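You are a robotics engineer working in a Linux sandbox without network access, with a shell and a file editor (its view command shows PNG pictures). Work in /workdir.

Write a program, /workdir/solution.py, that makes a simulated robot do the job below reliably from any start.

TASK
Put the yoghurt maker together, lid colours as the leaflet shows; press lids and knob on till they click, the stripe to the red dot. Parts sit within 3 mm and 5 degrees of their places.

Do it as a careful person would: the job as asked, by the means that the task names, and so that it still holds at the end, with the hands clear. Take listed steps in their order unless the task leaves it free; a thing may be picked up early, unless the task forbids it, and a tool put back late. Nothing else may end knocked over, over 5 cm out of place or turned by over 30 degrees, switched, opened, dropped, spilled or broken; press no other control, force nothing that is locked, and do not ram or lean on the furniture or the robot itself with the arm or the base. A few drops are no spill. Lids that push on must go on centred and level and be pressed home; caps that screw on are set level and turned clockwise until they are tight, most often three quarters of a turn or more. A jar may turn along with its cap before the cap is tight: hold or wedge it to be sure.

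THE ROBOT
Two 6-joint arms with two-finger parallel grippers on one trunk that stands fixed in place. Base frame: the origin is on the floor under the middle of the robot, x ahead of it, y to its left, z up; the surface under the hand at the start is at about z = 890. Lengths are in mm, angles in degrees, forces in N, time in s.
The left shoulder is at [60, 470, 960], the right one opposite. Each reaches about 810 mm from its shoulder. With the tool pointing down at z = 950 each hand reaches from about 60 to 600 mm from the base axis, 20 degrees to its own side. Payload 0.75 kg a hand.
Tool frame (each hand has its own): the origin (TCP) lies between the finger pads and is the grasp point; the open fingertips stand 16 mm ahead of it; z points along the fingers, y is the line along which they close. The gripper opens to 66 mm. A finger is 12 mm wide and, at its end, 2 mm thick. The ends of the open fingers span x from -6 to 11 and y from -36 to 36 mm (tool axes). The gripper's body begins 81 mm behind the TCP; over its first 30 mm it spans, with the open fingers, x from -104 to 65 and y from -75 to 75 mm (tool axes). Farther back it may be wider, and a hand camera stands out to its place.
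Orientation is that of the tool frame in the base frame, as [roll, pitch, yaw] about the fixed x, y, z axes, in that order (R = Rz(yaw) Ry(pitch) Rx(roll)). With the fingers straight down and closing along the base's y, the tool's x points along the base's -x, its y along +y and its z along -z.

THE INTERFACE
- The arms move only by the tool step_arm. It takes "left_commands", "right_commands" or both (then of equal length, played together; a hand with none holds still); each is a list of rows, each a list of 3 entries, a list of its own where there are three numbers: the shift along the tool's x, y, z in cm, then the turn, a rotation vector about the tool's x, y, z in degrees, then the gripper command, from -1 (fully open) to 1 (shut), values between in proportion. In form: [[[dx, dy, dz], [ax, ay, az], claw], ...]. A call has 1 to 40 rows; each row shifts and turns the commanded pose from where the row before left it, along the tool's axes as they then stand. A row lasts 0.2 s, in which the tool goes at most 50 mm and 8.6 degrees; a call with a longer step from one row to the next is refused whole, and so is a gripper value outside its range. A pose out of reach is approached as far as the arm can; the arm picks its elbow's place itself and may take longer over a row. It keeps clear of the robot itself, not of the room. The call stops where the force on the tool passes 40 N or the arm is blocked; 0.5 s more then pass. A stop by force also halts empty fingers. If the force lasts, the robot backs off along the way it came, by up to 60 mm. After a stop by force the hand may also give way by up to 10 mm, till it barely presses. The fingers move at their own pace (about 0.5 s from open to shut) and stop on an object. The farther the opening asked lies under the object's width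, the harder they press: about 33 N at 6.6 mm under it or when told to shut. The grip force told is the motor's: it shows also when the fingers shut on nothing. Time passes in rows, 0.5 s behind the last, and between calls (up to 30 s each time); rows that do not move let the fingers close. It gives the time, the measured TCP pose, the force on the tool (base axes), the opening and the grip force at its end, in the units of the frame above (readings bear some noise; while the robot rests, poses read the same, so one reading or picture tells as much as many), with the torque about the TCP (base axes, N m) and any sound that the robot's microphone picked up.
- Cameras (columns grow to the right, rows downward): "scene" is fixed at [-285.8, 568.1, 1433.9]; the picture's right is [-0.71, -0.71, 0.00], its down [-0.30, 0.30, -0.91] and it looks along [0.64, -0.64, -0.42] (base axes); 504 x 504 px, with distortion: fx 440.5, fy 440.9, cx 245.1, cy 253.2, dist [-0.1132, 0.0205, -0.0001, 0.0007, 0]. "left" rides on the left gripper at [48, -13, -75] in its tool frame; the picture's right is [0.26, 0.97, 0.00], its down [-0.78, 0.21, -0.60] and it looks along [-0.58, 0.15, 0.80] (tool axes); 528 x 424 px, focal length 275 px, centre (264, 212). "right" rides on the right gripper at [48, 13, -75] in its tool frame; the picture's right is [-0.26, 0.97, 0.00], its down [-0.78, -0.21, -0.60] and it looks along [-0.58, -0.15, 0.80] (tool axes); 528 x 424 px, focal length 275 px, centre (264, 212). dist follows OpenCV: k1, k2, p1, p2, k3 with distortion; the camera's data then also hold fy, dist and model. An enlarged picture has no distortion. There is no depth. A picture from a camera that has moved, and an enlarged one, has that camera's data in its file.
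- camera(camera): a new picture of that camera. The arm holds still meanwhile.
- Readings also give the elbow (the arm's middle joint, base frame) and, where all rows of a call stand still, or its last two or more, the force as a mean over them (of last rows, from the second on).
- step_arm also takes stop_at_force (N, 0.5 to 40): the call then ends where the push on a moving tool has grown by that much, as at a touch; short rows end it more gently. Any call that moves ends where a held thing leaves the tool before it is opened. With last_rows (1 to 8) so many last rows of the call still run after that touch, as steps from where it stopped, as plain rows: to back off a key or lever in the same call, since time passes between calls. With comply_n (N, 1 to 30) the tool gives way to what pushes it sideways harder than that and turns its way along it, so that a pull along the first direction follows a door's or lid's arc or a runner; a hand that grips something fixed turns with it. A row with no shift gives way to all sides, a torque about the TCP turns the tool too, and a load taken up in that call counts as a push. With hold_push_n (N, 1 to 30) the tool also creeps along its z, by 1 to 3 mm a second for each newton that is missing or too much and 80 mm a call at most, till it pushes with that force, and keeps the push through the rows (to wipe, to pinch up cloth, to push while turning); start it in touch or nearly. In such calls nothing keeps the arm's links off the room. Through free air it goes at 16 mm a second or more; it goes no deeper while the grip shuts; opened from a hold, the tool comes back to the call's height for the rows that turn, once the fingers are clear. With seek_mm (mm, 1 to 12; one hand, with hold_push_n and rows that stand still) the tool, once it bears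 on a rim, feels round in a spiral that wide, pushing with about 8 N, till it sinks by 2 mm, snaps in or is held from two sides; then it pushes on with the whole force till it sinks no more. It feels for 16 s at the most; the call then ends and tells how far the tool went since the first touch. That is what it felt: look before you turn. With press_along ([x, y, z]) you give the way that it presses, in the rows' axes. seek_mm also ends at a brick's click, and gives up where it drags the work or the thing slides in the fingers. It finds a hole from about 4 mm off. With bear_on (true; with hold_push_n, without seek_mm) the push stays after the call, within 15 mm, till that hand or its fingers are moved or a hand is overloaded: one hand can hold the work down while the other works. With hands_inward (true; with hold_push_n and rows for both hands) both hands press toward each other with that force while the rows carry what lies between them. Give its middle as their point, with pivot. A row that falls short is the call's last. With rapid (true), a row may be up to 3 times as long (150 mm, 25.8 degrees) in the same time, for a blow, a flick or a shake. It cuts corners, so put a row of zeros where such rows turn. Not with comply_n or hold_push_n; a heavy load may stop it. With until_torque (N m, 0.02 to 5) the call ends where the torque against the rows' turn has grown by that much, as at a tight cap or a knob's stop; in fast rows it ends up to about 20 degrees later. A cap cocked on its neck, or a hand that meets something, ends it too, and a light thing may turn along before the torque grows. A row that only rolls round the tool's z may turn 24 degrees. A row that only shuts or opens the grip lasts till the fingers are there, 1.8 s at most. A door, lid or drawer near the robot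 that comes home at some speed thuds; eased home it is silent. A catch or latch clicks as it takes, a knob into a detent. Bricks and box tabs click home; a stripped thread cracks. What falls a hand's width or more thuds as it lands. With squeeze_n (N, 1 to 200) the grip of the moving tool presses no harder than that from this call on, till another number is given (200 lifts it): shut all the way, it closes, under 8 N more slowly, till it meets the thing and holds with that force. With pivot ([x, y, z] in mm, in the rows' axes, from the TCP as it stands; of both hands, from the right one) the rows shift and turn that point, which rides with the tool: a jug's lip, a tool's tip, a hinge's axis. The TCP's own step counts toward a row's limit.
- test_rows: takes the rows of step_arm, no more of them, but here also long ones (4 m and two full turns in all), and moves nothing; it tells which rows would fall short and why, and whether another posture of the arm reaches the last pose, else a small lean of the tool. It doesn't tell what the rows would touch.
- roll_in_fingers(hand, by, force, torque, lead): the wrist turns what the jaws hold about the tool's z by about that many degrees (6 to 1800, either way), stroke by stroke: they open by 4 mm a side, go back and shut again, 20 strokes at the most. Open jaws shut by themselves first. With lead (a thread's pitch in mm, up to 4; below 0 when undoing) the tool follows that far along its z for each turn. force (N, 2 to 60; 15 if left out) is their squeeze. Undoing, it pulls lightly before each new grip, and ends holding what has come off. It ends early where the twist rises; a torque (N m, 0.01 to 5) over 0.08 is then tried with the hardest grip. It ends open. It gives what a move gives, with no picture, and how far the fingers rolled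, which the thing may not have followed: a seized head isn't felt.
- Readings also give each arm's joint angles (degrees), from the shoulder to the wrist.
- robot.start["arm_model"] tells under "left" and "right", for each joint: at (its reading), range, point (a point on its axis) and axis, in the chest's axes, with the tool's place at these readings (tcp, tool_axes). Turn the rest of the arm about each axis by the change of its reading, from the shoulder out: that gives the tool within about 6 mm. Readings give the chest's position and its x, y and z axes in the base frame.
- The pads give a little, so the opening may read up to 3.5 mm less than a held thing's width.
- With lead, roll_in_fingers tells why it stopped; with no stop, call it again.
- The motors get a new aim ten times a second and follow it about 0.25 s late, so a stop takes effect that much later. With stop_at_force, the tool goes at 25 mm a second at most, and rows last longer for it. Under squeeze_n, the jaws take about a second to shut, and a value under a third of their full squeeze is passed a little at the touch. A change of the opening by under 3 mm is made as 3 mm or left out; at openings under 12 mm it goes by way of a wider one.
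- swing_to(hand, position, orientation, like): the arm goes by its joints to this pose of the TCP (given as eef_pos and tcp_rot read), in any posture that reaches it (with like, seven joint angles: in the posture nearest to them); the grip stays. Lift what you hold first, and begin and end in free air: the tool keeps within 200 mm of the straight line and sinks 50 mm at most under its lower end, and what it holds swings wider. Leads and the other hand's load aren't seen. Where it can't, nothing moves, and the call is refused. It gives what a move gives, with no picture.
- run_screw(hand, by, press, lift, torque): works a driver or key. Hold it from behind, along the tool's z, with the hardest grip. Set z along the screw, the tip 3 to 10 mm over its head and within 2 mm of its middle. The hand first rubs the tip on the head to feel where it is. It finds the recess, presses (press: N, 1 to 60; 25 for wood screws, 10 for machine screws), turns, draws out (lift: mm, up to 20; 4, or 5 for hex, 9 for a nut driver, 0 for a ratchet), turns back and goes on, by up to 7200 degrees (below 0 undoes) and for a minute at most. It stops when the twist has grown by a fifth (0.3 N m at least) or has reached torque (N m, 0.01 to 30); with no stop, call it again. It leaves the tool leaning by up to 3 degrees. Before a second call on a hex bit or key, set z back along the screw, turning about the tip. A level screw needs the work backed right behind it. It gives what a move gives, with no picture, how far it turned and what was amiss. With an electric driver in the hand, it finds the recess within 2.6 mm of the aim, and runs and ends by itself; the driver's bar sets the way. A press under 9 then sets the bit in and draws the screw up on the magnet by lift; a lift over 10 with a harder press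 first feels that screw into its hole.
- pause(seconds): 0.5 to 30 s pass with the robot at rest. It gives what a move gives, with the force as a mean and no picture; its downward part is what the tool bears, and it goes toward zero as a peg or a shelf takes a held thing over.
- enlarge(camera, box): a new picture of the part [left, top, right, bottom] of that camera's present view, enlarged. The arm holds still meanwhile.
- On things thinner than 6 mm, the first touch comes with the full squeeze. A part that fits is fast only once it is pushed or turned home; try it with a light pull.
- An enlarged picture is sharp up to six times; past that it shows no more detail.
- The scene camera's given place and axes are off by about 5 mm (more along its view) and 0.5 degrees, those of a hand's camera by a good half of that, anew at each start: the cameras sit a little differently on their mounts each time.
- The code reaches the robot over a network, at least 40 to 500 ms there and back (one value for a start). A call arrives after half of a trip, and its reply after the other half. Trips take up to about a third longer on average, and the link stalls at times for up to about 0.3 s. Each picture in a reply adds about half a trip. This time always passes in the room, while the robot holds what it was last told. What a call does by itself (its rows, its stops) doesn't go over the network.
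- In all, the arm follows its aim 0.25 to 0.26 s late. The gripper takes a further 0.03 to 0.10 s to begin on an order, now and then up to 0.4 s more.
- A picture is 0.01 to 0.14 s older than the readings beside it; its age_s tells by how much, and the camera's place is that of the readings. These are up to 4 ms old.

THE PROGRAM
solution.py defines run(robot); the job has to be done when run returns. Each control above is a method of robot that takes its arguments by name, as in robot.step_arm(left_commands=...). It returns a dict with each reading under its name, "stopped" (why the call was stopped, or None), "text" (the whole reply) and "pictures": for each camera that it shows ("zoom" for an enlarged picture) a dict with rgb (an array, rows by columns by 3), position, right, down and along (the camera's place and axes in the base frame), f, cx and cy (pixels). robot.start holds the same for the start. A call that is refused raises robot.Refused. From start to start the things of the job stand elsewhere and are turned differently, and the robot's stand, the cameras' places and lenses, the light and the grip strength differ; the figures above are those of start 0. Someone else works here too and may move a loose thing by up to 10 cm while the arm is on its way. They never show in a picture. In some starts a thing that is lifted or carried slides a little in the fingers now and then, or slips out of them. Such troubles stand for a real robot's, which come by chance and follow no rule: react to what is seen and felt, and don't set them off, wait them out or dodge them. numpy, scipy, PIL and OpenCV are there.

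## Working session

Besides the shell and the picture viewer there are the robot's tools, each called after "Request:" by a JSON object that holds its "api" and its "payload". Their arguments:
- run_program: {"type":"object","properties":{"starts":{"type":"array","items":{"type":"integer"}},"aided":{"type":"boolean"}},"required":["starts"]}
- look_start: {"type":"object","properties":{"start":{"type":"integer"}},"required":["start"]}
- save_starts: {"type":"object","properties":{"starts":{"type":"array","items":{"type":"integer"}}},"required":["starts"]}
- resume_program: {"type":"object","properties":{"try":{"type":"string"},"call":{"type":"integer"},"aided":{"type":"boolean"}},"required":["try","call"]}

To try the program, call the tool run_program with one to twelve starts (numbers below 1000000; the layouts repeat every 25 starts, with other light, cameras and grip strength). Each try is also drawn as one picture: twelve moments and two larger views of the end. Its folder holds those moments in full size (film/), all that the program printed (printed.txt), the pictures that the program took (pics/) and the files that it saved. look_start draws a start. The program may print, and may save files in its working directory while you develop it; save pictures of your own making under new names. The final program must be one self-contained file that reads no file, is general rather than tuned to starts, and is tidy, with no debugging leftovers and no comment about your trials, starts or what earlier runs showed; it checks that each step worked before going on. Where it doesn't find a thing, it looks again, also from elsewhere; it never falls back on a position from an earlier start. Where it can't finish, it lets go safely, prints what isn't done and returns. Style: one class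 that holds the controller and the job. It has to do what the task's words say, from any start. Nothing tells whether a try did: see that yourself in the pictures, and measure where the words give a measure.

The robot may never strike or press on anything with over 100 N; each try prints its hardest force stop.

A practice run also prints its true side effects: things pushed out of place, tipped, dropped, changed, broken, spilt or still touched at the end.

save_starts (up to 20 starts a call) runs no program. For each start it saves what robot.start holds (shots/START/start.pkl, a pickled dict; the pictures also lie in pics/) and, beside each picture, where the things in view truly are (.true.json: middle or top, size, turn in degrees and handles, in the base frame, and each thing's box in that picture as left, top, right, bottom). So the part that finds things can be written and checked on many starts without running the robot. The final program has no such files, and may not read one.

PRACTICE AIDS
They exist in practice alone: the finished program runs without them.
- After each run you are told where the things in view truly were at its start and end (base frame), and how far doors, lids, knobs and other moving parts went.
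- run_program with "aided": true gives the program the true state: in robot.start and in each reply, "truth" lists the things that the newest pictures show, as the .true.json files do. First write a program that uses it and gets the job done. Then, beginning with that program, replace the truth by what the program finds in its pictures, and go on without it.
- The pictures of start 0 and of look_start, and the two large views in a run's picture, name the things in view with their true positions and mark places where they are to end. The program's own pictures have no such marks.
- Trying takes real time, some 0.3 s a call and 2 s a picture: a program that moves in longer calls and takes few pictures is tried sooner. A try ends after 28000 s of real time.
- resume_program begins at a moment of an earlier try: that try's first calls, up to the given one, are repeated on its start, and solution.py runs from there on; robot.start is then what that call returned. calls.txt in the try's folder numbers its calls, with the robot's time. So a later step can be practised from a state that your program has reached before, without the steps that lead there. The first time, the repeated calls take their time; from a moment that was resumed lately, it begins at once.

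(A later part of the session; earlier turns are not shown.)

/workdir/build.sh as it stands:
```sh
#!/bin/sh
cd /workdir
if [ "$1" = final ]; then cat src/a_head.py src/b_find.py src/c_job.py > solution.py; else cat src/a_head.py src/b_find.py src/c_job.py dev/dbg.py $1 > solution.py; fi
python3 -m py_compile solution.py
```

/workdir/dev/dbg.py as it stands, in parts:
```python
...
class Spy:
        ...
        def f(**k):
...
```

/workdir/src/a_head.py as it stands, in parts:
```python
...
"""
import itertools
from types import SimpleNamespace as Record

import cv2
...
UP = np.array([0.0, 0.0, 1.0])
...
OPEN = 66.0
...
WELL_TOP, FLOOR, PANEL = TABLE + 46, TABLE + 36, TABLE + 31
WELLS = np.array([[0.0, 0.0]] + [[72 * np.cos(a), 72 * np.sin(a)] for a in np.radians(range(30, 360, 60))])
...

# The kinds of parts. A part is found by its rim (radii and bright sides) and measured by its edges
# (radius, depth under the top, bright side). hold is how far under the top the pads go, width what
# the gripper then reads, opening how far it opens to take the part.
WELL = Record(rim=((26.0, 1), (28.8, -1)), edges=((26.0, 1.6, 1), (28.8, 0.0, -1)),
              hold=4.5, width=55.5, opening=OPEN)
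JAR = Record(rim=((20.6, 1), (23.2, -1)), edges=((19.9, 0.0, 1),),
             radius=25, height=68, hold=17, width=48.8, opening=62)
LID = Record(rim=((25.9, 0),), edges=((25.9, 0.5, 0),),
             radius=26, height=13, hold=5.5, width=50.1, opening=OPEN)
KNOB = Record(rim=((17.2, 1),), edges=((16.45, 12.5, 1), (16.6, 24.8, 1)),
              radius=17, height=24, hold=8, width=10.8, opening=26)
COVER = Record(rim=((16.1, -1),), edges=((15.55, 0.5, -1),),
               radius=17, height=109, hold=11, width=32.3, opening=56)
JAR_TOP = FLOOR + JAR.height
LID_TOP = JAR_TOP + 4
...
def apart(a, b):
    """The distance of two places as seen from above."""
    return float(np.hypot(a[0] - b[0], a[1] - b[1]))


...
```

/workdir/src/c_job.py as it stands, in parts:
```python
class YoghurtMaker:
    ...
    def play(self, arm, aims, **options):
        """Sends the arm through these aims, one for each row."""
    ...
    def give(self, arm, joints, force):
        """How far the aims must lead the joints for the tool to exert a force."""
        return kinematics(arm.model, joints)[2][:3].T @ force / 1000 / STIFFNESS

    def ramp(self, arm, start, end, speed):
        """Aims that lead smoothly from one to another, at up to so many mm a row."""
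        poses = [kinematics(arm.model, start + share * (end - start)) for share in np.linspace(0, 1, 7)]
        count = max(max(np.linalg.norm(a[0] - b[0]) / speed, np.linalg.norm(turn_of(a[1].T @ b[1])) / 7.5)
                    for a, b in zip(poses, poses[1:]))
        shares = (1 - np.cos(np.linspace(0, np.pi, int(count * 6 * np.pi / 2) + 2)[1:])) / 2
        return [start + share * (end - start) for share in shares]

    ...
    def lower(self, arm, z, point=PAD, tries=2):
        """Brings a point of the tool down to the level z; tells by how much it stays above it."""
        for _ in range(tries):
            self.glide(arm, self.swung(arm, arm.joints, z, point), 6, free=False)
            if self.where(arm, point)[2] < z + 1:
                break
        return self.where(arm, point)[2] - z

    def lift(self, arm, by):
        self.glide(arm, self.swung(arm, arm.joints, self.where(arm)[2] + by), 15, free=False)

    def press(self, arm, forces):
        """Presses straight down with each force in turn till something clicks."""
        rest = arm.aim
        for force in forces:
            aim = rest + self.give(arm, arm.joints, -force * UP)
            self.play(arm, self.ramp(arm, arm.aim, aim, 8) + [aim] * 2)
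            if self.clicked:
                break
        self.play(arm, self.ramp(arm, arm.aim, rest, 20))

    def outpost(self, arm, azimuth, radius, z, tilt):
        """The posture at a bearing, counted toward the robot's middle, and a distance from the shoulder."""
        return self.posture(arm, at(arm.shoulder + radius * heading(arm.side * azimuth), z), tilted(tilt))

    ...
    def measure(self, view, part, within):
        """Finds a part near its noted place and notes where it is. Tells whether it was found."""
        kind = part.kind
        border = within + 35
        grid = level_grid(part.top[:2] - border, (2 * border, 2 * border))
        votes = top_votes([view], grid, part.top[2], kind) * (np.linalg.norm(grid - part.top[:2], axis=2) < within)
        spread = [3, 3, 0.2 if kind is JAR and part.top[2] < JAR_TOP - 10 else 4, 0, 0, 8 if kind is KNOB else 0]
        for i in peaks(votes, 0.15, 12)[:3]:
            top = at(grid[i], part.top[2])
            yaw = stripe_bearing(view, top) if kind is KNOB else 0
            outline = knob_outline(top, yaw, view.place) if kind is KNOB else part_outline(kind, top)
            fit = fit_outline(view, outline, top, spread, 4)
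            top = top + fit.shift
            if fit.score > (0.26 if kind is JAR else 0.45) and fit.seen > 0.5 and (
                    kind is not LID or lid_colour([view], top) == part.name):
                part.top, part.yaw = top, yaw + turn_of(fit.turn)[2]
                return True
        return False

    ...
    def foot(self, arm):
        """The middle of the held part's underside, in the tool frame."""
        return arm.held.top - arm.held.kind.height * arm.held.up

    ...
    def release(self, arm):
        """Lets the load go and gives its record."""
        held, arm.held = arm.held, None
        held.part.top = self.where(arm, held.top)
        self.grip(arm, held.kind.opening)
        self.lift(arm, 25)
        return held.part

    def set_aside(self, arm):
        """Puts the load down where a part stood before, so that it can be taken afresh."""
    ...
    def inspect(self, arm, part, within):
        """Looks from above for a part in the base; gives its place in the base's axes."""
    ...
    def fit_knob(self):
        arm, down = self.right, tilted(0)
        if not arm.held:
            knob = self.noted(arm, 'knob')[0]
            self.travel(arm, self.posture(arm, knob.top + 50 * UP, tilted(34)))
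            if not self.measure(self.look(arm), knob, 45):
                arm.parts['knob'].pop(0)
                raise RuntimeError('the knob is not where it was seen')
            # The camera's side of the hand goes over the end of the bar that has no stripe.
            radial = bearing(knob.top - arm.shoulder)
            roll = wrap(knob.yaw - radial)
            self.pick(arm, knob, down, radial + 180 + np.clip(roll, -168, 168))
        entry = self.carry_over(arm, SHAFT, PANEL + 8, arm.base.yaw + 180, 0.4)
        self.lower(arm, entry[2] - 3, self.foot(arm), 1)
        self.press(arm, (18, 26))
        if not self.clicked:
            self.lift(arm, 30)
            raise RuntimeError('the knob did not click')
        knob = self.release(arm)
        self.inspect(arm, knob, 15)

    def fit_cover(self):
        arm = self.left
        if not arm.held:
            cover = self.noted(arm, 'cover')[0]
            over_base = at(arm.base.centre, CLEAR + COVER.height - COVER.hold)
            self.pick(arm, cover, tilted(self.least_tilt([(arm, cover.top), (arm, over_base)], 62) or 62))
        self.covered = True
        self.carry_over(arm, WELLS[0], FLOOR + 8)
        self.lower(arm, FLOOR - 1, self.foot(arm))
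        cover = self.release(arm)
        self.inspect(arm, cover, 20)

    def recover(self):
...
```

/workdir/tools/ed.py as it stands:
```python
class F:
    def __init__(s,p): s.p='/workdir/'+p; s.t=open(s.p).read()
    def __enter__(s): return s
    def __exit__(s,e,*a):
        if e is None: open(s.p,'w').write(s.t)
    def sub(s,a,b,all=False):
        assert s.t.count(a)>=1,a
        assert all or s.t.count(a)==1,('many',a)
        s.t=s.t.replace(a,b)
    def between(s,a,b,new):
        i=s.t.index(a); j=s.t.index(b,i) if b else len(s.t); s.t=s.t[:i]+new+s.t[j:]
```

```bash
cd /workdir && awk '/== the knob/,/== the cover/' runs/019_start2/log.txt | cut -c1-220 | head -90; python3 tools/crop.py 019_start2:77,82,158,160 2>&1 | tail -3; cat tools/crop.py
```

```text
[47 96] == the knob
[59 113] survey right {'blue': [(466, -386, 0.89)], 'orange': [(397, -216, 0.87)], 'black': [(386, -302, 0.84)], 'green': [(385, -387, 0.84)], 'jar': [(612, -399, 0.62), (473, -206, 0.59), (544, -216, 0.58), (545, -387, 
[62 124]  measure knob True [ 469.18 -274.69  919.45] d [0.18 0.31 1.45] (0.72/1.00 [ 0.2 -2.7  1.4]) 
[66 133]  measure knob True [ 469.61 -274.44  923.18] d [0.44 0.25 3.73] (0.68/1.00 [ 0.4 -2.7  3.7]) 
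[68 135]  measure knob True [ 470.15 -274.49  922.75] d [ 0.54 -0.05 -0.42] (0.68/1.00 [ 0.5 -4.  -0.4]) 
[70 139]  hover [ 470.15 -274.49  914.75] calls 1 miss [ 0.3  -0.02] h 20.7 tilt 0 
[72 143]  lower calls 2 above 0.9 miss [0.68 0.03] F [-3.8, -1.0, 3.0]
[73 145]  grip 11.0 moved [ 0.2 -0.1 -0. ]
[77 154]  load [1.99 0.4  6.82] d [-1.04  0.4   1.88] at [ 329.64  -69.52 1039.95] (0.75/0.37 [ 1.   0.5 -1.9]) (0.75/0.37 [ 1.   0.5 -1.9]) (0.75/0.37 [ 1.   0.5 -1.9]) 
[77 154]  base (array([452.54, -29.73, 938.41]), 6.0, array([0., 0.])) (0.65/0.17 [0.5 1.4 2.4]) ('TRUE', array([451.89, -30.39]), 5.0)
[81 161]  hover [307.33 -44.94 931.41] calls 4 miss [ 0.07 -0.11] h 12.2 tilt 0 
[82 161]  load [1.59 0.4  7.18] d [-0.4  -0.    0.36] at [307.74 -44.95 967.25] (0.72/0.37 [ 0.4  0.  -0.4]) (0.72/0.37 [ 0.4  0.1 -0.4]) (0.34/0.56 [ 3.  -5.6  1. ]) 
[83 164]  lower calls 1 above 2.5 miss [ 1.06 -0.21] F [-1.4, -2.4, 3.8]
[83 164] OFFSET [-4.  0.  0.] [-2.94 -0.21 -0.47]
[84 166]   press moved [-0.13  0.   -0.2 ] F [2.6, 4.8, 25.5] False
[85 168]   press moved [-1.55 -0.34 -1.41] F [0.8, 3.7, 28.8] False
[86 169]   press moved [-1.8  -0.34 -1.61] F [-5.0, -5.6, 2.0] False
[86 169] AFTER [-4.84 -0.64 -2.06]
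[90 175]  load [-1.13 -0.47  6.16] d [-2.72 -0.87 -1.02] at [ 332.99  -73.02 1040.9 ] (0.69/0.32 [ 2.8 -0.6  1. ]) (0.69/0.32 [ 2.8 -0.6  1.1]) (0.42/0.50 [ 0.5 -5.8  3.4]) 
[90 175]  base (array([452.27, -29.69, 938.35]), 6.0, array([0., 0.])) (0.67/0.15 [0.2 1.5 2.3]) ('TRUE', array([451.89, -30.39]), 5.0)
[98 189]  hover [308.05 -44.78 931.35] calls 8 miss [-0.3  -0.15] h 10.7 tilt 0 
[99 189]  load [-1.22 -0.26  4.71] d [-0.09  0.21 -1.45] at [307.77 -44.52 967.82] (0.73/0.31 [0.  0.2 1.5]) (0.73/0.31 [0.  0.2 1.5]) (0.31/0.52 [ 1.6 -5.6 -1.4]) 
[100 192]  lower calls 1 above 3.6 miss [0.12 0.34] F [-5.7, -8.4, 3.0]
[100 192] OFFSET [-3.  0.  0.] [-2.88  0.34  0.6 ]
[101 194]   press moved [-0.23  0.1  -0.2 ] F [-3.3, -5.6, 20.5] False
[102 196]   press moved [-5.15 -0.03 -5.43] F [-8.8, -10.5, 21.4] False
[103 197]   press moved [-4.8  -0.18 -5.23] F [-8.8, -11.9, -2.4] False
[103 197] AFTER [-7.84 -0.04 -4.61]
[107 203]  load [-3.95 -1.13  3.54] d [-2.73 -0.87 -1.17] at [ 335.84  -71.24 1043.16] (0.68/0.24 [ 2.8 -0.6  1.1]) (0.68/0.24 [ 2.8 -0.6  1.1]) (0.68/0.24 [ 2.8 -0.6  1.2]) 
[107 203]  base (array([452.3 , -29.79, 938.22]), 6.0, array([0., 0.])) (0.67/0.15 [0.3 1.4 2.2]) ('TRUE', array([451.89, -30.39]), 5.0)
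[111 211]  hover [309.08 -44.76 931.22] calls 4 miss [ 0.   -0.34] h 11.5 tilt 0 
[112 211]  load [-4.39 -0.36  3.64] d [-0.43  0.77  0.11] at [309.25 -44.03 966.97] (0.75/0.25 [ 0.4  0.8 -0.1]) (0.75/0.25 [ 0.3  0.8 -0.1]) (0.75/0.25 [ 0.3  0.8 -0.1]) 
[115 216]  hover [309.08 -44.76 931.22] calls 3 miss [0.19 0.19] h 13.6 tilt 0 
[116 216]  load [-4.51 -0.25  3.78] d [-0.13  0.11  0.14] at [309.53 -44.66 968.94] (0.74/0.25 [ 0.1  0.1 -0.1]) (0.74/0.25 [ 0.1  0.1 -0.1]) (0.74/0.25 [ 0.1  0.1 -0.1]) 
[117 218]  lower calls 1 above 1.6 miss [0.71 0.87] F [-2.4, -6.5, 0.6]
[117 218] OFFSET [-2.  0.  0.] [-1.29  0.87 -1.43]
[118 221]   press moved [ 0.11  0.18 -2.41] F [-1.8, -5.0, 14.7] False
[119 222]   press moved [ 0.21  0.07 -2.51] F [2.7, 4.8, 27.4] False
[120 224]   press moved [-0.02 -0.16 -2.51] F [-5.6, -6.1, -2.1] False
[120 224] AFTER [-1.33  0.66 -3.94]
[124 230]  load [-4.17 -0.95  3.66] d [ 0.34 -0.7  -0.12] at [ 337.83  -71.78 1042.89] (0.69/0.24 [-0.3 -0.7  0.1]) (0.69/0.24 [-0.3 -0.7  0.1]) (0.70/0.24 [-0.3 -0.7  0.1]) 
[124 230]  base (array([452.49, -30.04, 938.13]), 6.0, array([0., 0.])) (0.65/0.16 [0.5 1.1 2.1]) ('TRUE', array([451.89, -30.39]), 5.0)
[128 237]  hover [310.26 -44.94 931.13] calls 4 miss [-0.13  0.18] h 11.3 tilt 0 
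[129 237]  load [-4.45 -0.33  3.6 ] d [-0.28  0.62 -0.07] at [310.46 -44.12 966.41] (0.77/0.25 [0.2 0.7 0.1]) (0.77/0.25 [0.2 0.6 0.1]) (0.77/0.25 [0.2 0.6 0.1]) 
[131 241]  hover [310.26 -44.94 931.13] calls 2 miss [-0.04  0.36] h 10.3 tilt 0 
[132 241]  load [-4.35 -0.4   3.55] d [ 0.11 -0.07 -0.05] at [310.26 -44.61 965.69] (0.77/0.25 [-0.1 -0.1  0. ]) (0.77/0.25 [-0.1 -0.1  0. ]) (0.77/0.25 [-0.1 -0.1  0. ]) 
[133 243]  lower calls 1 above 0.3 miss [-0.76  0.7 ] F [-4.5, -7.7, 1.0]
[133 243] OFFSET [-1.  0.  0.] [-1.76  0.7  -2.73]
[134 245]   press moved [ 0.33  0.3  -0.8 ] F [-0.6, 1.0, 22.9] False
[135 247]   press moved [ 0.3   0.33 -0.9 ] F [-3.4, -7.0, 25.1] False
[136 248]   press moved [ 0.1   0.18 -0.81] F [-6.5, -10.4, -1.7] False
[136 248] AFTER [-1.65  0.86 -3.54]
[140 255]  load [-4.35 -0.66  3.8 ] d [-0.01 -0.27  0.25] at [ 339.67  -69.64 1042.39] (0.74/0.24 [ 0.  -0.3 -0.2]) (0.74/0.24 [ 0.  -0.3 -0.2]) (0.74/0.24 [ 0.  -0.3 -0.2]) 
[140 255]  base (array([452.47, -29.8 , 938.23]), 6.0, array([0., 0.])) (0.65/0.16 [0.4 1.4 2.2]) ('TRUE', array([451.89, -30.39]), 5.0)
[148 268]  hover [311.24 -44.57 931.23] calls 8 miss [-0.24 -0.01] h 10.7 tilt 0 
[149 268]  load [-4.36 -0.35  3.64] d [-0.    0.31 -0.15] at [311.1  -44.35 966.16] (0.77/0.25 [-0.   0.3  0.2]) (0.77/0.25 [-0.   0.3  0.2]) (0.77/0.25 [-0.   0.3  0.2]) 
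[150 271]  lower calls 1 above 2.1 miss [0.35 1.22] F [1.1, 1.0, 4.6]
[150 271] OFFSET [-0.  0.  0.] [ 0.35  1.22 -0.91]
[151 273]   press moved [-0.77 -0.21 -3.12] F [-4.2, -8.9, 15.2] False
[152 275]   press moved [-0.6  -0.19 -3.22] F [4.2, 6.8, 30.4] False
[153 276]   press moved [-0.7  -0.22 -3.23] F [-8.2, -15.5, -4.4] False
[153 276] AFTER [-0.42  0.91 -4.15]
[154 278]  release foot [311.69 -42.82 958.8 ]
[158 284]  base (array([450.48, -29.52, 939.58]), 6.0, array([0., 0.])) (0.53/0.47 [-1.5  1.6  3.6]) ('TRUE', array([451.89, -30.39]), 5.0)
[158 284]  measure knob False [311.06 -44.17 982.75] d [0. 0. 0.] (0.31/1.00 [ 2.1 -0.2 -2.5]) 
[158 284]  spot None -70.33266913401816
[160 291]  base (array([453.18, -29.05, 936.  ]), 6.0, array([0., 0.])) (0.60/0.38 [1.2 2.1 0. ]) ('TRUE', array([451.89, -30.39]), 5.0)
[160 291]  measure knob True [313.9  -43.91 982.4 ] d [ 2.84  0.26 -0.35] (0.50/0.56 [-2.2  0.3 -0.4]) 
[160 291]  spot [-140.07   -0.13] -32.31749199846837
[161 296] == the cover
import sys; sys.path.insert(0,'/workdir/tools')
from ov import *
def crops(run,calls,which=0,size=300,k=0.8,draw=True):
    D=load(run); ims=[]
    for v in D['views']:
        if v.call in calls:
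            F=v.fits or [p for w in D['views'] if w.call<v.call and w.fits for p in [w.fits[0]]][-1:]
            p,s,pl,ax=F[min(which,len(F)-1)]
            w=Record(**{**vars(v),'place':pl,'axes':ax}); q=project(w,p); c=(q.max(0)+q.min(0))/2; r=np.ptp(q,axis=0).max()*k; h=size/2
            M=np.array([[r/h,0,c[0]-r],[0,r/h,c[1]-r]])
            im=cv2.warpAffine(img(v),M,(size,size),flags=cv2.INTER_CUBIC|cv2.WARP_INVERSE_MAP)
            if draw and v.fits:
                for x in q[::2]: cv2.circle(im,tuple(((x-c+r)*h/r).round().astype(int)),1,(0,0,255),-1)
            cv2.putText(im,'%d %.2f'%(v.call,s),(30,20),0,0.6,(0,0,255),2); ims.append(im)
    return ims
if __name__=='__main__':
    ims=[]
    for a in sys.argv[1:]:
        run,calls=a.split(':'); ims+=crops('runs/'+run,[int(c) for c in calls.split(',')])
    mont(ims,'view/a.png',5,1)
```

```bash
cd /workdir && for r in 018_start0 018_start1 019_start0 019_start3 019_start4; do echo "--- $r"; awk '/== the knob/,/== the cover/' runs/$r/log.txt | grep -E "load|press|OFFSET|AFTER|lower|spot|SETB|TEXT" | cut -c1-150 | head -42; done
```

```text
--- 018_start0
[75 150]  lower calls 1 above 0.3 miss [-0.11 -0.12] F [-7.8, -2.0, 0.9]
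[76 152] !! SETBACK RuntimeError: the fingers shut to 0.0 mm
[95 195]  lower calls 2 above 0.5 miss [ 1.02 -0.12] F [-4.0, -0.4, 2.8]
[96 197] !! SETBACK RuntimeError: the fingers shut to 0.0 mm
[115 240]  lower calls 1 above -1.1 miss [ 0.58 -0.27] F [-8.5, -2.1, 0.2]
[117 244]   TEXT step_arm ['stopped in row 4 (right hand): the held thing left the tool; the commanded pose is now the measured one']
[117 244] !! SETBACK RuntimeError: the right arm stopped: stopped in row 4 (right hand): the held thing left the tool; the commanded pose is now the m
[143 302] !! SETBACK RuntimeError: the part is not where it was seen
[171 363]  lower calls 1 above 0.7 miss [ 0.2  -0.39] F [-3.2, -1.3, 3.4]
[176 373]  load [0.19 1.1  6.48] d [-2.68  1.1   3.8 ] at [ 306.6  -105.89 1037.92] (0.45/0.54 [ 2.6  1.2 -3.8]) 
[177 375]   TEXT step_arm ['heard: thud', 'stopped in row 4 (right hand): the held thing left the tool; the commanded pose is now the measured one']
[177 375] !! SETBACK RuntimeError: the right arm stopped: stopped in row 4 (right hand): the held thing left the tool; the commanded pose is now the m
--- 018_start1
[75 134]  lower calls 1 above 0.0 miss [0.53 0.33] F [-2.5, -1.3, 3.0]
[80 143]  load [ 4.01  1.58 -0.39] d [ 0.77  1.58 -3.3 ] at [ 291.16  -99.37 1039.97] (0.40/0.52 [-0.9  1.5  3.3]) 
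[82 144]  load [-2.84 -0.29 12.06] d [-6.85 -1.87 12.45] at [ 266.18 -101.37 1034.56] (0.53/0.50 [  7.   -1.  -12.5]) 
[84 146]  load [-2.95 -0.33 12.56] d [-0.11 -0.04  0.5 ] at [ 334.19  -97.42 1033.22] (0.53/0.50 [ 0.1 -0.  -0.5]) 
[91 156]  load [-2.41 -0.25 11.99] d [ 0.54  0.08 -0.57] at [322.81 -51.24 965.61] (0.53/0.50 [-0.6  0.   0.6]) 
[93 160]  lower calls 2 above 3.3 miss [0.02 1.17] F [-9.1, -15.6, -0.7]
[95 161]   press moved [ 0.54 -0.01 -0.54] F [-2.4, -4.7, 11.3] False
[96 163]   TEXT step_arm ['heard: snap']
[96 163]   press moved [ 0.96 -0.39 -7.58] F [3.6, 6.2, 17.7] True
[97 164]   press moved [ 0.86 -0.16 -7.76] F [-3.3, -5.3, -1.1] True
[102 168]  spot None
--- 019_start0
[74 147]  lower calls 1 above -0.5 miss [ 1.   -0.32] F [-6.9, -2.0, 1.9]
[79 157]  load [3.23 0.31 2.54] d [-0.27  0.31 -0.65] at [ 359.03  -86.53 1041.82] (0.72/0.71 [0.2 0.3 0.7]) (0.72/0.71 [0.2 0.3 0.7]) (0.72/0.71 [0.3
[87 170]  load [3.08 0.32 3.16] d [-0.15  0.    0.62] at [340.85 -60.34 964.08] (0.76/0.72 [ 0.2  0.  -0.6]) (0.76/0.72 [ 0.2  0.  -0.6]) (0.76/0.72 [
[88 172]  lower calls 1 above 3.5 miss [0.19 0.96] F [1.2, 2.2, 5.6]
[88 172] OFFSET [4. 0. 0.] [4.19 0.96 0.52]
[89 174]   press moved [-0.03  0.05 -2.42] F [-3.1, -3.5, 19.3] False
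[90 176]   TEXT step_arm ['stops so far: 1, the hardest at 40 N', 'stopped in row 5 (right hand): the force on the tool passed its limit at 40 N (the 
[90 176] !! SETBACK RuntimeError: the right arm stopped: stopped in row 5 (right hand): the force on the tool passed its limit at 40 N (the readings a
[91 178]   TEXT step_arm ['stops so far: 1, the hardest at 40 N']
[92 185]   TEXT step_arm ['stops so far: 1, the hardest at 40 N']
[93 187]   TEXT step_arm ['stops so far: 1, the hardest at 40 N']
--- 019_start3
[82 155]  lower calls 1 above -0.3 miss [0.71 0.23] F [-3.6, -1.2, 3.8]
[88 166]  load [2.55 0.24 3.1 ] d [-0.84  0.24 -0.31] at [ 333.5   -63.87 1043.92] (0.73/0.71 [0.8 0.3 0.3]) (0.73/0.71 [0.8 0.3 0.3]) (0.73/0.71 [0.8
[97 179]  load [2.65 0.33 2.51] d [ 0.09  0.09 -0.59] at [310.78 -38.36 964.47] (0.73/0.69 [-0.1  0.1  0.6]) (0.73/0.69 [-0.1  0.1  0.6]) (0.73/0.69 [
[98 182]  lower calls 1 above 3.9 miss [-0.6  -0.13] F [-4.2, -6.7, 5.9]
[98 182] OFFSET [0. 4. 0.] [-0.6   3.87  0.91]
[99 184]   press moved [ 0.2  0.  -0.1] F [3.5, 6.3, 29.3] False
[100 186]   press moved [-0.12  0.01 -0.48] F [2.7, 4.9, 33.7] False
[101 187]   press moved [-0.63  0.37 -0.49] F [-3.1, -4.1, 5.4] False
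[101 187] AFTER [-1.25  4.21  0.43]
[105 192]  load [1.85 0.08 3.83] d [-0.79 -0.26  1.32] at [ 332.58  -62.11 1041.58] (0.74/0.69 [ 0.8 -0.2 -1.3]) (0.73/0.69 [ 0.8 -0.2 -1.3]) (0.74/0.
[111 201]  load [1.48 0.07 4.06] d [-0.37 -0.01  0.23] at [311.74 -39.16 967.09] (0.73/0.68 [ 0.4  0.  -0.2]) (0.73/0.68 [ 0.4  0.  -0.2]) (0.73/0.68 
[112 204]  lower calls 1 above 2.2 miss [ 0.4  -1.28] F [-9.8, -17.1, -1.2]
[112 204] OFFSET [0. 3. 0.] [ 0.4   1.72 -0.76]
[113 206]   press moved [ 1.64 -0.   -1.42] F [-4.9, -9.2, 16.2] False
[114 208]   TEXT step_arm ['heard: snap']
[114 208]   press moved [ 2.5 -1.2 -8.2] F [0.5, -3.8, 21.5] True
[115 209]   press moved [ 2.19 -1.23 -8.11] F [-2.1, -6.1, -5.2] True
[115 209] AFTER [ 2.55  0.36 -8.86]
[119 214]  spot [-140.53    0.15] -0.29789651676987283
[123 224]  spot [-141.89    0.18] 1.6971392517346198
--- 019_start4
[75 137]  lower calls 1 above 0.3 miss [0.63 0.23] F [-3.7, -2.2, 3.2]
[80 148]  load [2.58 0.33 4.72] d [-0.24  0.33  0.66] at [ 333.21  -53.02 1042.36] (0.82/0.72 [ 0.2  0.3 -0.6]) (0.82/0.72 [ 0.3  0.3 -0.7]) (0.82/0.7
[87 158]  load [2.35 0.38 5.02] d [-0.23  0.05  0.29] at [312.31 -29.07 964.98] (0.80/0.71 [ 0.2  0.  -0.3]) (0.80/0.71 [ 0.2  0.  -0.3]) (0.80/0.71 [
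[88 160]  lower calls 1 above 2.0 miss [0.55 1.39] F [-4.0, -7.2, 3.2]
[88 160] OFFSET [-4.  0.  0.] [-3.45  1.39 -1.03]
[89 162]   press moved [ 0.1   0.07 -0.1 ] F [1.8, 2.5, 25.0] False
[90 164]   TEXT step_arm ['stops so far: 1, the hardest at 40 N', 'stopped in row 5 (right hand): the force on the tool passed its limit at 40 N (the 
[90 164] !! SETBACK RuntimeError: the right arm stopped: stopped in row 5 (right hand): the force on the tool passed its limit at 40 N (the readings a
[91 166]   TEXT step_arm ['stops so far: 1, the hardest at 40 N']
[92 172]   TEXT step_arm ['stops so far: 1, the hardest at 40 N']
[93 175]   TEXT step_arm ['stops so far: 1, the hardest at 40 N']
```

View /workdir/view/a.png

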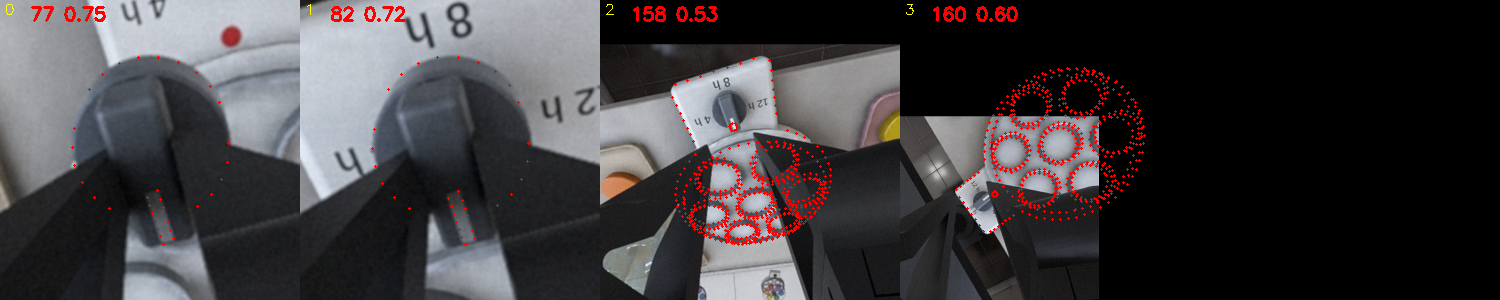

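```bash
cd /workdir && cat > /tmp/e.py <<'EOF'
import sys; sys.path.insert(0,'/workdir/tools')
from ed import F
with F('src/a_head.py') as f:
    f.between("# The kinds of parts.","JAR_TOP =",'''# The kinds of parts. A part is found by its rim (radii and bright sides) and measured by its edges
# (radius, depth under the top, bright side), which must show at least so clearly. hold is how far
# under the top the pads go, width what the gripper then reads, opening how far it opens before.
WELL = Record(rim=((26.0, 1), (28.8, -1)), edges=((26.0, 1.6, 1), (28.8, 0.0, -1)), clearly=0.33,
              hold=4.5, width=55.5, opening=OPEN)
JAR = Record(rim=((20.6, 1), (23.2, -1)), edges=((19.9, 0.0, 1),), clearly=0.26,
             radius=25, height=68, hold=17, width=48.8, opening=62)
LID = Record(rim=((25.9, 0),), edges=((25.9, 0.5, 0),), clearly=0.45,
             radius=26, height=13, hold=5.5, width=50.1, opening=OPEN)
KNOB = Record(rim=((17.2, 1),), edges=((16.45, 12.5, 1), (16.6, 24.8, 1)), clearly=0.45,
              radius=17, height=24, hold=10, width=10.8, opening=26)
COVER = Record(rim=((16.1, -1),), edges=((15.55, 0.5, -1),), clearly=0.45,
               radius=17, height=109, hold=11, width=32.3, opening=56)
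''')
with F('src/c_job.py') as f:
    f.sub("fit.score > (0.26 if kind is JAR else 0.45) and","fit.score > kind.clearly and")
    f.between("        rest = arm.aim\n        for force in forces:","    def outpost",'''        rest = arm.aim
        with suppress(RuntimeError):
            for force in forces:
                aim = rest + self.give(arm, arm.joints, -force * UP)
                self.play(arm, self.ramp(arm, arm.aim, aim, 8) + [aim] * 2)
                if self.clicked:
                    break
        self.play(arm, self.ramp(arm, arm.aim, rest, 20))

''')
    f.sub('''            self.lift(arm, 30)
            raise RuntimeError('the knob did not click')''','''            self.lift(arm, 30)
            self.set_aside(arm)
            raise RuntimeError('the knob did not click')''')
    f.sub('''        self.lower(arm, FLOOR - 1, self.foot(arm))
        cover = self.release(arm)
        self.inspect(arm, cover, 20)
''','''        if self.lower(arm, FLOOR - 1, self.foot(arm)) > 7:
            raise RuntimeError('the cover did not go down')
        cover = self.release(arm)
        spot = self.inspect(arm, cover, 20)
        if spot is None or apart(spot, WELLS[0]) > 3.5:
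            arm.parts['cover'] = [cover]
            raise RuntimeError('the cover does not sit on the base')
''')
with F('src/a_head.py') as f:
    f.sub("import itertools\n","import itertools\nfrom contextlib import suppress\n")
EOF
python3 /tmp/e.py && ./build.sh && echo ok
```

```text
ok
```

Request:
{"api": "run_program", "payload": {"starts": [0,1,2,3], "aided": true}}

```text
start 0: the program crashed; ended at 301 s after 162 calls; force stops 0; side effects: none; picture: runs/020_start0/film.png
truly, at the start (base frame, mm): yoghurt maker base middle [533.0, -65.0, 913.0], turned -89.0 degrees; yoghurt jar middle [625.0, -265.0, 928.0], turned -90.0 degrees; yoghurt jar middle [625.0, -350.0, 928.0], turned -90.0 degrees; yoghurt jar middle [637.0, -437.0, 928.0], turned -36.0 degrees; yoghurt jar middle [545.0, -265.0, 928.0], turned -90.0 degrees; yoghurt jar middle [545.0, -350.0, 928.0], turned -90.0 degrees; yoghurt jar middle [544.0, -460.0, 928.0], turned -179.0 degrees; yoghurt jar middle [465.0, -265.0, 928.0], turned -90.0 degrees; yoghurt maker cover middle [552.0, 242.0, 948.0], turned -85.0 degrees; red jar lid middle [374.0, 316.0, 900.0], turned -85.0 degrees; orange jar lid middle [385.0, -265.0, 900.0], turned -90.0 degrees; yellow jar lid middle [391.0, 136.0, 900.0], turned -85.0 degrees; green jar lid middle [366.0, -426.0, 900.0], turned 35.0 degrees; blue jar lid middle [468.0, -461.0, 900.0], turned 67.0 degrees; purple jar lid middle [392.0, 218.0, 900.0], turned -113.0 degrees; black jar lid middle [385.0, -350.0, 900.0], turned -90.0 degrees
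truly, at the end (base frame, mm): yoghurt maker base middle [451.0, -59.0, 913.0], turned -88.0 degrees; yoghurt jar middle [625.0, -265.0, 928.0], turned -90.0 degrees; yoghurt jar middle [625.0, -350.0, 928.0], turned -90.0 degrees; yoghurt jar middle [637.0, -437.0, 928.0], turned -36.0 degrees; yoghurt jar middle [545.0, -265.0, 928.0], turned -90.0 degrees; yoghurt jar middle [545.0, -350.0, 928.0], turned -90.0 degrees; yoghurt jar middle [544.0, -460.0, 928.0], turned -179.0 degrees; yoghurt jar middle [481.0, -58.0, 960.0], turned -73.0 degrees; yoghurt maker cover middle [552.0, 242.0, 948.0], turned -85.0 degrees; red jar lid middle [374.0, 316.0, 900.0], turned -85.0 degrees; orange jar lid middle [385.0, -265.0, 900.0], turned -90.0 degrees; yellow jar lid middle [391.0, 136.0, 900.0], turned -85.0 degrees; green jar lid middle [366.0, -426.0, 900.0], turned 35.0 degrees; blue jar lid middle [468.0, -461.0, 900.0], turned 67.0 degrees; purple jar lid middle [392.0, 218.0, 900.0], turned -113.0 degrees; black jar lid middle [385.0, -350.0, 900.0], turned -90.0 degrees
jar 1: the part is not where it was seen
jar 1: the part is not where it was seen
jar 1: the part is not where it was seen
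jar 1: the part is not where it was seen
jar 1: the part is not where it was seen
Traceback (most recent call last):
  File "solution.py", line 1291, in run
    try: job.assemble()
         ~~~~~~~~~~~~^^
  File "solution.py", line 1194, in assemble
    self.attempt(f'jar {well}', self.seat_jar, well)
    ~~~~~~~~~~~~^^^^^^^^^^^^^^^^^^^^^^^^^^^^^^^^^^^^
  File "solution.py", line 1286, in attempt
    say('==',what); return super().attempt(what,step,*a)
                           ~~~~~~~~~~~~~~~^^^^^^^^^^^^^^
  File "solution.py", line 1169, in attempt
    raise RuntimeError(what)
RuntimeError: jar 1

start 1: the program ran to its end; ended at 1459 s after 864 calls; force stops 0; side effects: none; picture: runs/020_start1/film.png
truly, at the start (base frame, mm): yoghurt maker base middle [468.0, -20.0, 913.0], turned -88.0 degrees; yoghurt jar middle [625.0, -215.0, 928.0], turned -90.0 degrees; yoghurt jar middle [625.0, -300.0, 928.0], turned -90.0 degrees; yoghurt jar middle [625.0, -385.0, 928.0], turned -90.0 degrees; yoghurt jar middle [545.0, -215.0, 928.0], turned -90.0 degrees; yoghurt jar middle [545.0, -300.0, 928.0], turned -90.0 degrees; yoghurt jar middle [550.0, -403.0, 928.0], turned -80.0 degrees; yoghurt jar middle [465.0, -215.0, 928.0], turned -90.0 degrees; yoghurt maker cover middle [551.0, 273.0, 948.0], turned -89.0 degrees; red jar lid middle [379.0, 360.0, 900.0], turned -89.0 degrees; orange jar lid middle [385.0, -215.0, 900.0], turned -90.0 degrees; yellow jar lid middle [382.0, 180.0, 900.0], turned -89.0 degrees; green jar lid middle [385.0, -385.0, 900.0], turned -90.0 degrees; blue jar lid middle [465.0, -385.0, 900.0], turned -90.0 degrees; purple jar lid middle [359.0, 290.0, 900.0], turned 91.0 degrees; black jar lid middle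 [385.0, -300.0, 900.0], turned -90.0 degrees
truly, at the end (base frame, mm): yoghurt maker base middle [426.0, -44.0, 913.0], turned -86.0 degrees; yoghurt jar middle [397.0, -81.0, 960.0], turned -62.0 degrees; yoghurt jar middle [461.0, -113.0, 960.0], turned -66.0 degrees; yoghurt jar middle [392.0, -10.0, 960.0], turned -45.0 degrees; yoghurt jar middle [521.0, -72.0, 960.0], turned -76.0 degrees; yoghurt jar middle [452.0, 30.0, 960.0], turned -57.0 degrees; yoghurt jar middle [516.0, -1.0, 960.0], turned -30.0 degrees; yoghurt jar middle [456.0, -41.0, 960.0], turned -70.0 degrees; yoghurt maker cover middle [456.0, -43.0, 981.0], turned -120.0 degrees; red jar lid middle [397.0, -81.0, 991.0], turned -127.0 degrees; orange jar lid middle [461.0, -113.0, 991.0], turned -86.0 degrees; yellow jar lid middle [521.0, -72.0, 991.0], turned -115.0 degrees; green jar lid middle [516.0, -1.0, 991.0], turned -59.0 degrees; blue jar lid middle [452.0, 30.0, 991.0], turned -51.0 degrees; purple jar lid middle [392.0, -10.0, 991.0], turned 59.0 degrees; black jar lid middle [456.0, -41.0, 991.0], turned -69.0 degrees
jar 0: the jar did not go into its well
jar 1: the right arm stopped: stopped in row 8 (right hand): the held thing left the tool; the commanded pose is now the measured one
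jar 1: the jar did not go into its well
jar 1: the jar did not go into its well
jar 2: the right arm stopped: stopped in row 7 (right hand): the held thing left the tool; the commanded pose is now the measured one
jar 5: the jar did not go into its well
the knob: the knob did not click
the knob: the knob did not click
the knob: the knob did not click

start 2: the program crashed; ended at 780 s after 420 calls; force stops 0; side effects: none; picture: runs/020_start2/film.png
truly, at the start (base frame, mm): yoghurt maker base middle [481.0, -11.0, 913.0], turned -86.0 degrees; yoghurt jar middle [625.0, -215.0, 928.0], turned -90.0 degrees; yoghurt jar middle [625.0, -300.0, 928.0], turned -90.0 degrees; yoghurt jar middle [612.0, -398.0, 928.0], turned -78.0 degrees; yoghurt jar middle [545.0, -215.0, 928.0], turned -90.0 degrees; yoghurt jar middle [545.0, -300.0, 928.0], turned -90.0 degrees; yoghurt jar middle [545.0, -385.0, 928.0], turned -90.0 degrees; yoghurt jar middle [473.0, -205.0, 928.0], turned 17.0 degrees; yoghurt maker cover middle [552.0, 283.0, 948.0], turned -88.0 degrees; red jar lid middle [372.0, 384.0, 900.0], turned -56.0 degrees; orange jar lid middle [398.0, -213.0, 900.0], turned 83.0 degrees; yellow jar lid middle [386.0, 186.0, 900.0], turned -88.0 degrees; green jar lid middle [385.0, -385.0, 900.0], turned -90.0 degrees; blue jar lid middle [465.0, -385.0, 900.0], turned -90.0 degrees; purple jar lid middle [396.0, 295.0, 900.0], turned 168.0 degrees; black jar lid middle [385.0, -300.0, 900.0], turned -90.0 degrees
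truly, at the end (base frame, mm): yoghurt maker base middle [421.0, -32.0, 913.0], turned -85.0 degrees; yoghurt jar middle [391.0, -71.0, 960.0], turned -63.0 degrees; yoghurt jar middle [457.0, -101.0, 960.0], turned -64.0 degrees; yoghurt jar middle [385.0, 1.0, 960.0], turned -30.0 degrees; yoghurt jar middle [516.0, -59.0, 960.0], turned -75.0 degrees; yoghurt jar middle [444.0, 43.0, 960.0], turned -55.0 degrees; yoghurt jar middle [451.0, -29.0, 960.0], turned 33.0 degrees; yoghurt maker cover middle [557.0, 280.0, 948.0], turned -88.0 degrees; red jar lid middle [379.0, 383.0, 900.0], turned -57.0 degrees; orange jar lid middle [457.0, -101.0, 991.0], turned 89.0 degrees; blue jar lid middle [465.0, -385.0, 900.0], turned -90.0 degrees; purple jar lid middle [401.0, 294.0, 900.0], turned 167.0 degrees; black jar lid middle [451.0, -29.0, 991.0], turned -69.0 degrees; timer knob middle [468.0, -276.0, 906.0], turned -154.0 degrees; pink draining tray middle [508.0, 279.0, 895.0], turned -88.0 degrees; beige draining tray middle [505.0, -300.0, 895.0], turned -90.0 degrees
the red lid: the fingers met something on their way down
the red lid: the fingers met something on their way down
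the red lid: the fingers met something on their way down
the red lid: the fingers met something on their way down
the red lid: the fingers met something on their way down
Traceback (most recent call last):
  File "solution.py", line 1291, in run
    try: job.assemble()
         ~~~~~~~~~~~~^^
  File "solution.py", line 1197, in assemble
    self.attempt(f'the {self.plan[well]} lid', self.fit_lid, well)
    ~~~~~~~~~~~~^^^^^^^^^^^^^^^^^^^^^^^^^^^^^^^^^^^^^^^^^^^^^^^^^^
  File "solution.py", line 1286, in attempt
    say('==',what); return super().attempt(what,step,*a)
                           ~~~~~~~~~~~~~~~^^^^^^^^^^^^^^
  File "solution.py", line 1169, in attempt
    raise RuntimeError(what)
RuntimeError: the red lid

start 3: the program ran to its end; ended at 1161 s after 641 calls; force stops 0; side effects: none; picture: runs/020_start3/film.png
truly, at the start (base frame, mm): yoghurt maker base middle [510.0, -11.0, 913.0], turned -92.0 degrees; yoghurt jar middle [625.0, -215.0, 928.0], turned -90.0 degrees; yoghurt jar middle [625.0, -300.0, 928.0], turned -90.0 degrees; yoghurt jar middle [625.0, -385.0, 928.0], turned -90.0 degrees; yoghurt jar middle [545.0, -215.0, 928.0], turned -90.0 degrees; yoghurt jar middle [545.0, -300.0, 928.0], turned -90.0 degrees; yoghurt jar middle [545.0, -385.0, 928.0], turned -90.0 degrees; yoghurt jar middle [479.0, -219.0, 928.0], turned -92.0 degrees; yoghurt maker cover middle [555.0, 280.0, 948.0], turned -90.0 degrees; red jar lid middle [373.0, 356.0, 900.0], turned 106.0 degrees; orange jar lid middle [385.0, -215.0, 900.0], turned -90.0 degrees; yellow jar lid middle [385.0, 190.0, 900.0], turned -90.0 degrees; green jar lid middle [385.0, -409.0, 900.0], turned -21.0 degrees; blue jar lid middle [465.0, -385.0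, 900.0], turned -90.0 degrees; purple jar lid middle [385.0, 280.0, 900.0], turned -90.0 degrees; black jar lid middle [385.0, -300.0, 900.0], turned -90.0 degrees
truly, at the end (base frame, mm): yoghurt maker base middle [431.0, -27.0, 913.0], turned -81.0 degrees; yoghurt jar middle [404.0, -67.0, 960.0], turned -59.0 degrees; yoghurt jar middle [471.0, -92.0, 960.0], turned -57.0 degrees; yoghurt jar middle [393.0, 4.0, 960.0], turned -39.0 degrees; yoghurt jar middle [527.0, -48.0, 960.0], turned -69.0 degrees; yoghurt jar middle [449.0, 50.0, 960.0], turned -51.0 degrees; yoghurt jar middle [516.0, 24.0, 960.0], turned -49.0 degrees; yoghurt jar middle [461.0, -22.0, 960.0], turned -69.0 degrees; yoghurt maker cover middle [461.0, -22.0, 981.0], turned -120.0 degrees; red jar lid middle [404.0, -67.0, 991.0], turned 68.0 degrees; orange jar lid middle [471.0, -92.0, 991.0], turned -79.0 degrees; yellow jar lid middle [527.0, -48.0, 991.0], turned -110.0 degrees; green jar lid middle [516.0, 24.0, 991.0], turned 121.0 degrees; blue jar lid middle [449.0, 50.0, 991.0], turned -48.0 degrees; purple jar lid middle [393.0, 4.0, 991.0], turned -111.0 degrees; black jar lid middle [461.0, -22.0, 991.0], turned -62.0 degrees
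the green lid: the right arm stopped: stopped in row 3 (right hand): the held thing left the tool; the commanded pose is now the measured one
the green lid: the base had moved
the green lid: the lid did not click
the green lid: the lid lay askew
the red lid: the base had moved
```

```bash
cd /workdir && awk '/== jar 0/,0' runs/020_start0/log.txt | cut -c1-330 | head -50
```

```text
[53 105] == jar 0
[65 124] survey right {'orange': [(384, -266, 0.85)], 'blue': [(468, -462, 0.85)], 'black': [(385, -351, 0.8)], 'green': [(366, -428, 0.8)], 'jar': [(545, -266, 0.71), (544, -461, 0.71), (465, -266, 0.7), (637, -438, 0.66), (625, -266, 0.64), (545, -351, 0.62), (625, -351, 0.56)], 'knob': [(461, -360, 0.89), (254, -230, 0.62)]}
[68 134]  measure yoghurt jar True [ 465.87 -265.43  962.04] d [0.87 0.57 0.04] (0.54/1.00 [-0.1  0.6  0. ]) TRUE ghurt jar [465.0, -265.0] yaw -90.0 tilt 0 z [894.0, 962.0]
[70 136]  measure yoghurt jar True [ 466.14 -265.66  962.05] d [ 0.27 -0.23  0.01] (0.53/1.00 [0.3 0.8 0. ]) TRUE ghurt jar [465.0, -265.0] yaw -90.0 tilt 0 z [894.0, 962.0]
[72 140]  hover [ 466.14 -265.66  945.05] calls 1 miss [-0.09  0.27] h 31.1 tilt 34 
[74 144]  lower calls 2 above -0.4 miss [ 0.44 -0.04] F [-8.6, -2.6, 0.3]
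[75 146]  grip 48.6 moved [ 0.01  0.07 -0.11]
[79 153]  load [12.18  0.84 -1.42] d [0.08 0.84 1.26] at [ 440.52  -96.49 1084.88] (0.79/0.89 [ 1.1  0.2 -1. ]) (0.79/0.89 [ 1.1  0.2 -1. ]) (0.79/0.89 [ 1.1  0.2 -1. ]) TRUE ghurt jar [439.0, -96.0] yaw -73.0 tilt 1 z [1018.0, 1087.0]
[79 153]  base (array([481.38, -59.48, 936.  ]), 2.0, array([0., 0.])) (0.67/0.42 [ 0.  -0.3  0. ]) ('TRUE', array([480.98, -57.95]), 2.0)
[83 160]  hover [481.38 -59.48 933.  ] calls 4 miss [-0.42  0.39] h 12.4 tilt 34 
[84 160]  load [12.34  0.81 -1.46] d [ 0.17 -0.02 -0.04] at [ 480.63  -59.8  1013.36] (0.73/0.89 [0.  0.1 0.1]) (0.73/0.89 [0.  0.1 0.1]) (0.73/0.89 [0.  0.1 0.1]) TRUE ghurt jar [480.0, -58.0] yaw -73.0 tilt 1 z [947.0, 1016.0]
[86 165]  lower calls 2 above 2.6 miss [0.78 0.4 ] F [-10.8, -10.2, -0.8]
[86 165]  release foot [482.16 -59.08 924.58]
[90 171]  base (array([481.54, -59.31, 936.  ]), 2.0, array([0., 0.])) (0.68/0.74 [ 0.2 -0.1  0. ]) ('TRUE', array([480.98, -57.95]), 2.0)
[90 171]  measure yoghurt jar True [481.47 -59.1  993.79] d [-1.96 -0.4   1.22] (0.69/1.00 [0.  0.6 1.2]) TRUE ghurt jar [481.0, -58.0] yaw -73.0 tilt 0 z [926.0, 994.0]
[90 171]  spot [-0.07  0.21] -2.01300789762025
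[90 171] == jar 1
[93 178]  measure yoghurt jar False [ 544. -461.  962.] d [0. 0. 0.] (0.25/1.00 [-0.2  0.4  0. ]) TRUE ghurt jar [544.0, -460.0] yaw -179.0 tilt 0 z [894.0, 962.0]
[93 178] !! SETBACK RuntimeError: the part is not where it was seen
[108 202] survey right {'blue': [(468, -462, 0.89)], 'orange': [(384, -266, 0.85)], 'black': [(384, -351, 0.82)], 'green': [(366, -427, 0.81)], 'jar': [(545, -265, 0.62), (545, -351, 0.6), (544, -461, 0.52), (625, -265, 0.52), (638, -437, 0.47), (625, -350, 0.46)], 'knob': [(461, -361, 0.84), (240, -274, 0.54)]}
[111 210]  measure yoghurt jar False [ 544. -461.  962.] d [0. 0. 0.] (0.25/1.00 [-0.5  0.2  0. ]) TRUE ghurt jar [544.0, -460.0] yaw -179.0 tilt 0 z [894.0, 962.0]
[111 210] !! SETBACK RuntimeError: the part is not where it was seen
[124 231] survey right {'orange': [(385, -267, 0.89)], 'blue': [(468, -462, 0.84)], 'black': [(385, -352, 0.8)], 'green': [(366, -428, 0.79)], 'jar': [(625, -351, 0.59), (545, -265, 0.56), (626, -265, 0.47), (548, -457, 0.47), (544, -351, 0.45), (638, -437, 0.43)], 'knob': [(461, -360, 0.9)]}
[127 239]  measure yoghurt jar False [ 548. -457.  962.] d [0. 0. 0.] (0.24/1.00 [1.1 0.1 0. ]) TRUE ghurt jar [544.0, -460.0] yaw -179.0 tilt 0 z [894.0, 962.0]
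[127 239] !! SETBACK RuntimeError: the part is not where it was seen
[140 260] survey right {'orange': [(384, -266, 0.87)], 'blue': [(468, -462, 0.84)], 'black': [(384, -351, 0.81)], 'green': [(365, -428, 0.79)], 'jar': [(544, -460, 0.65), (545, -266, 0.58), (637, -438, 0.58), (625, -266, 0.54), (545, -351, 0.52), (625, -351, 0.52)], 'knob': [(461, -360, 0.92), (254, -231, 0.6)]}
[143 268]  measure yoghurt jar True [ 544.43 -459.6   962.03] d [0.43 0.4  0.03] (0.27/1.00 [-0.6  0.4  0. ]) TRUE ghurt jar [544.0, -460.0] yaw -179.0 tilt 0 z [894.0, 962.0]
[145 270]  measure yoghurt jar False [ 544.43 -459.6   962.03] d [0. 0. 0.] (0.19/1.00 [0.8 0.7 0.1]) TRUE ghurt jar [544.0, -460.0] yaw -179.0 tilt 0 z [894.0, 962.0]
[145 270] !! SETBACK RuntimeError: the part is not where it was seen
[158 291] survey right {'blue': [(468, -462, 0.89)], 'orange': [(384, -266, 0.85)], 'black': [(384, -351, 0.82)], 'green': [(365, -427, 0.82)], 'jar': [(545, -265, 0.6), (545, -351, 0.59), (625, -266, 0.52), (544, -460, 0.51), (626, -351, 0.49), (638, -437, 0.46)], 'knob': [(461, -361, 0.85), (247, -272, 0.59)]}
[161 299]  measure yoghurt jar False [ 544. -460.  962.] d [0. 0. 0.] (0.20/1.00 [0.5 0.4 0. ]) (0.04/0.77 [ 1.1 -0.2  0. ]) TRUE ghurt jar [544.0, -460.0] yaw -179.0 tilt 0 z [894.0, 962.0]
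[161 299] !! SETBACK RuntimeError: the part is not where it was seen
[162 301] end cpu 24.514251006 ('black', 'green', 'blue', 'purple', 'red', 'orange', 'yellow')
```

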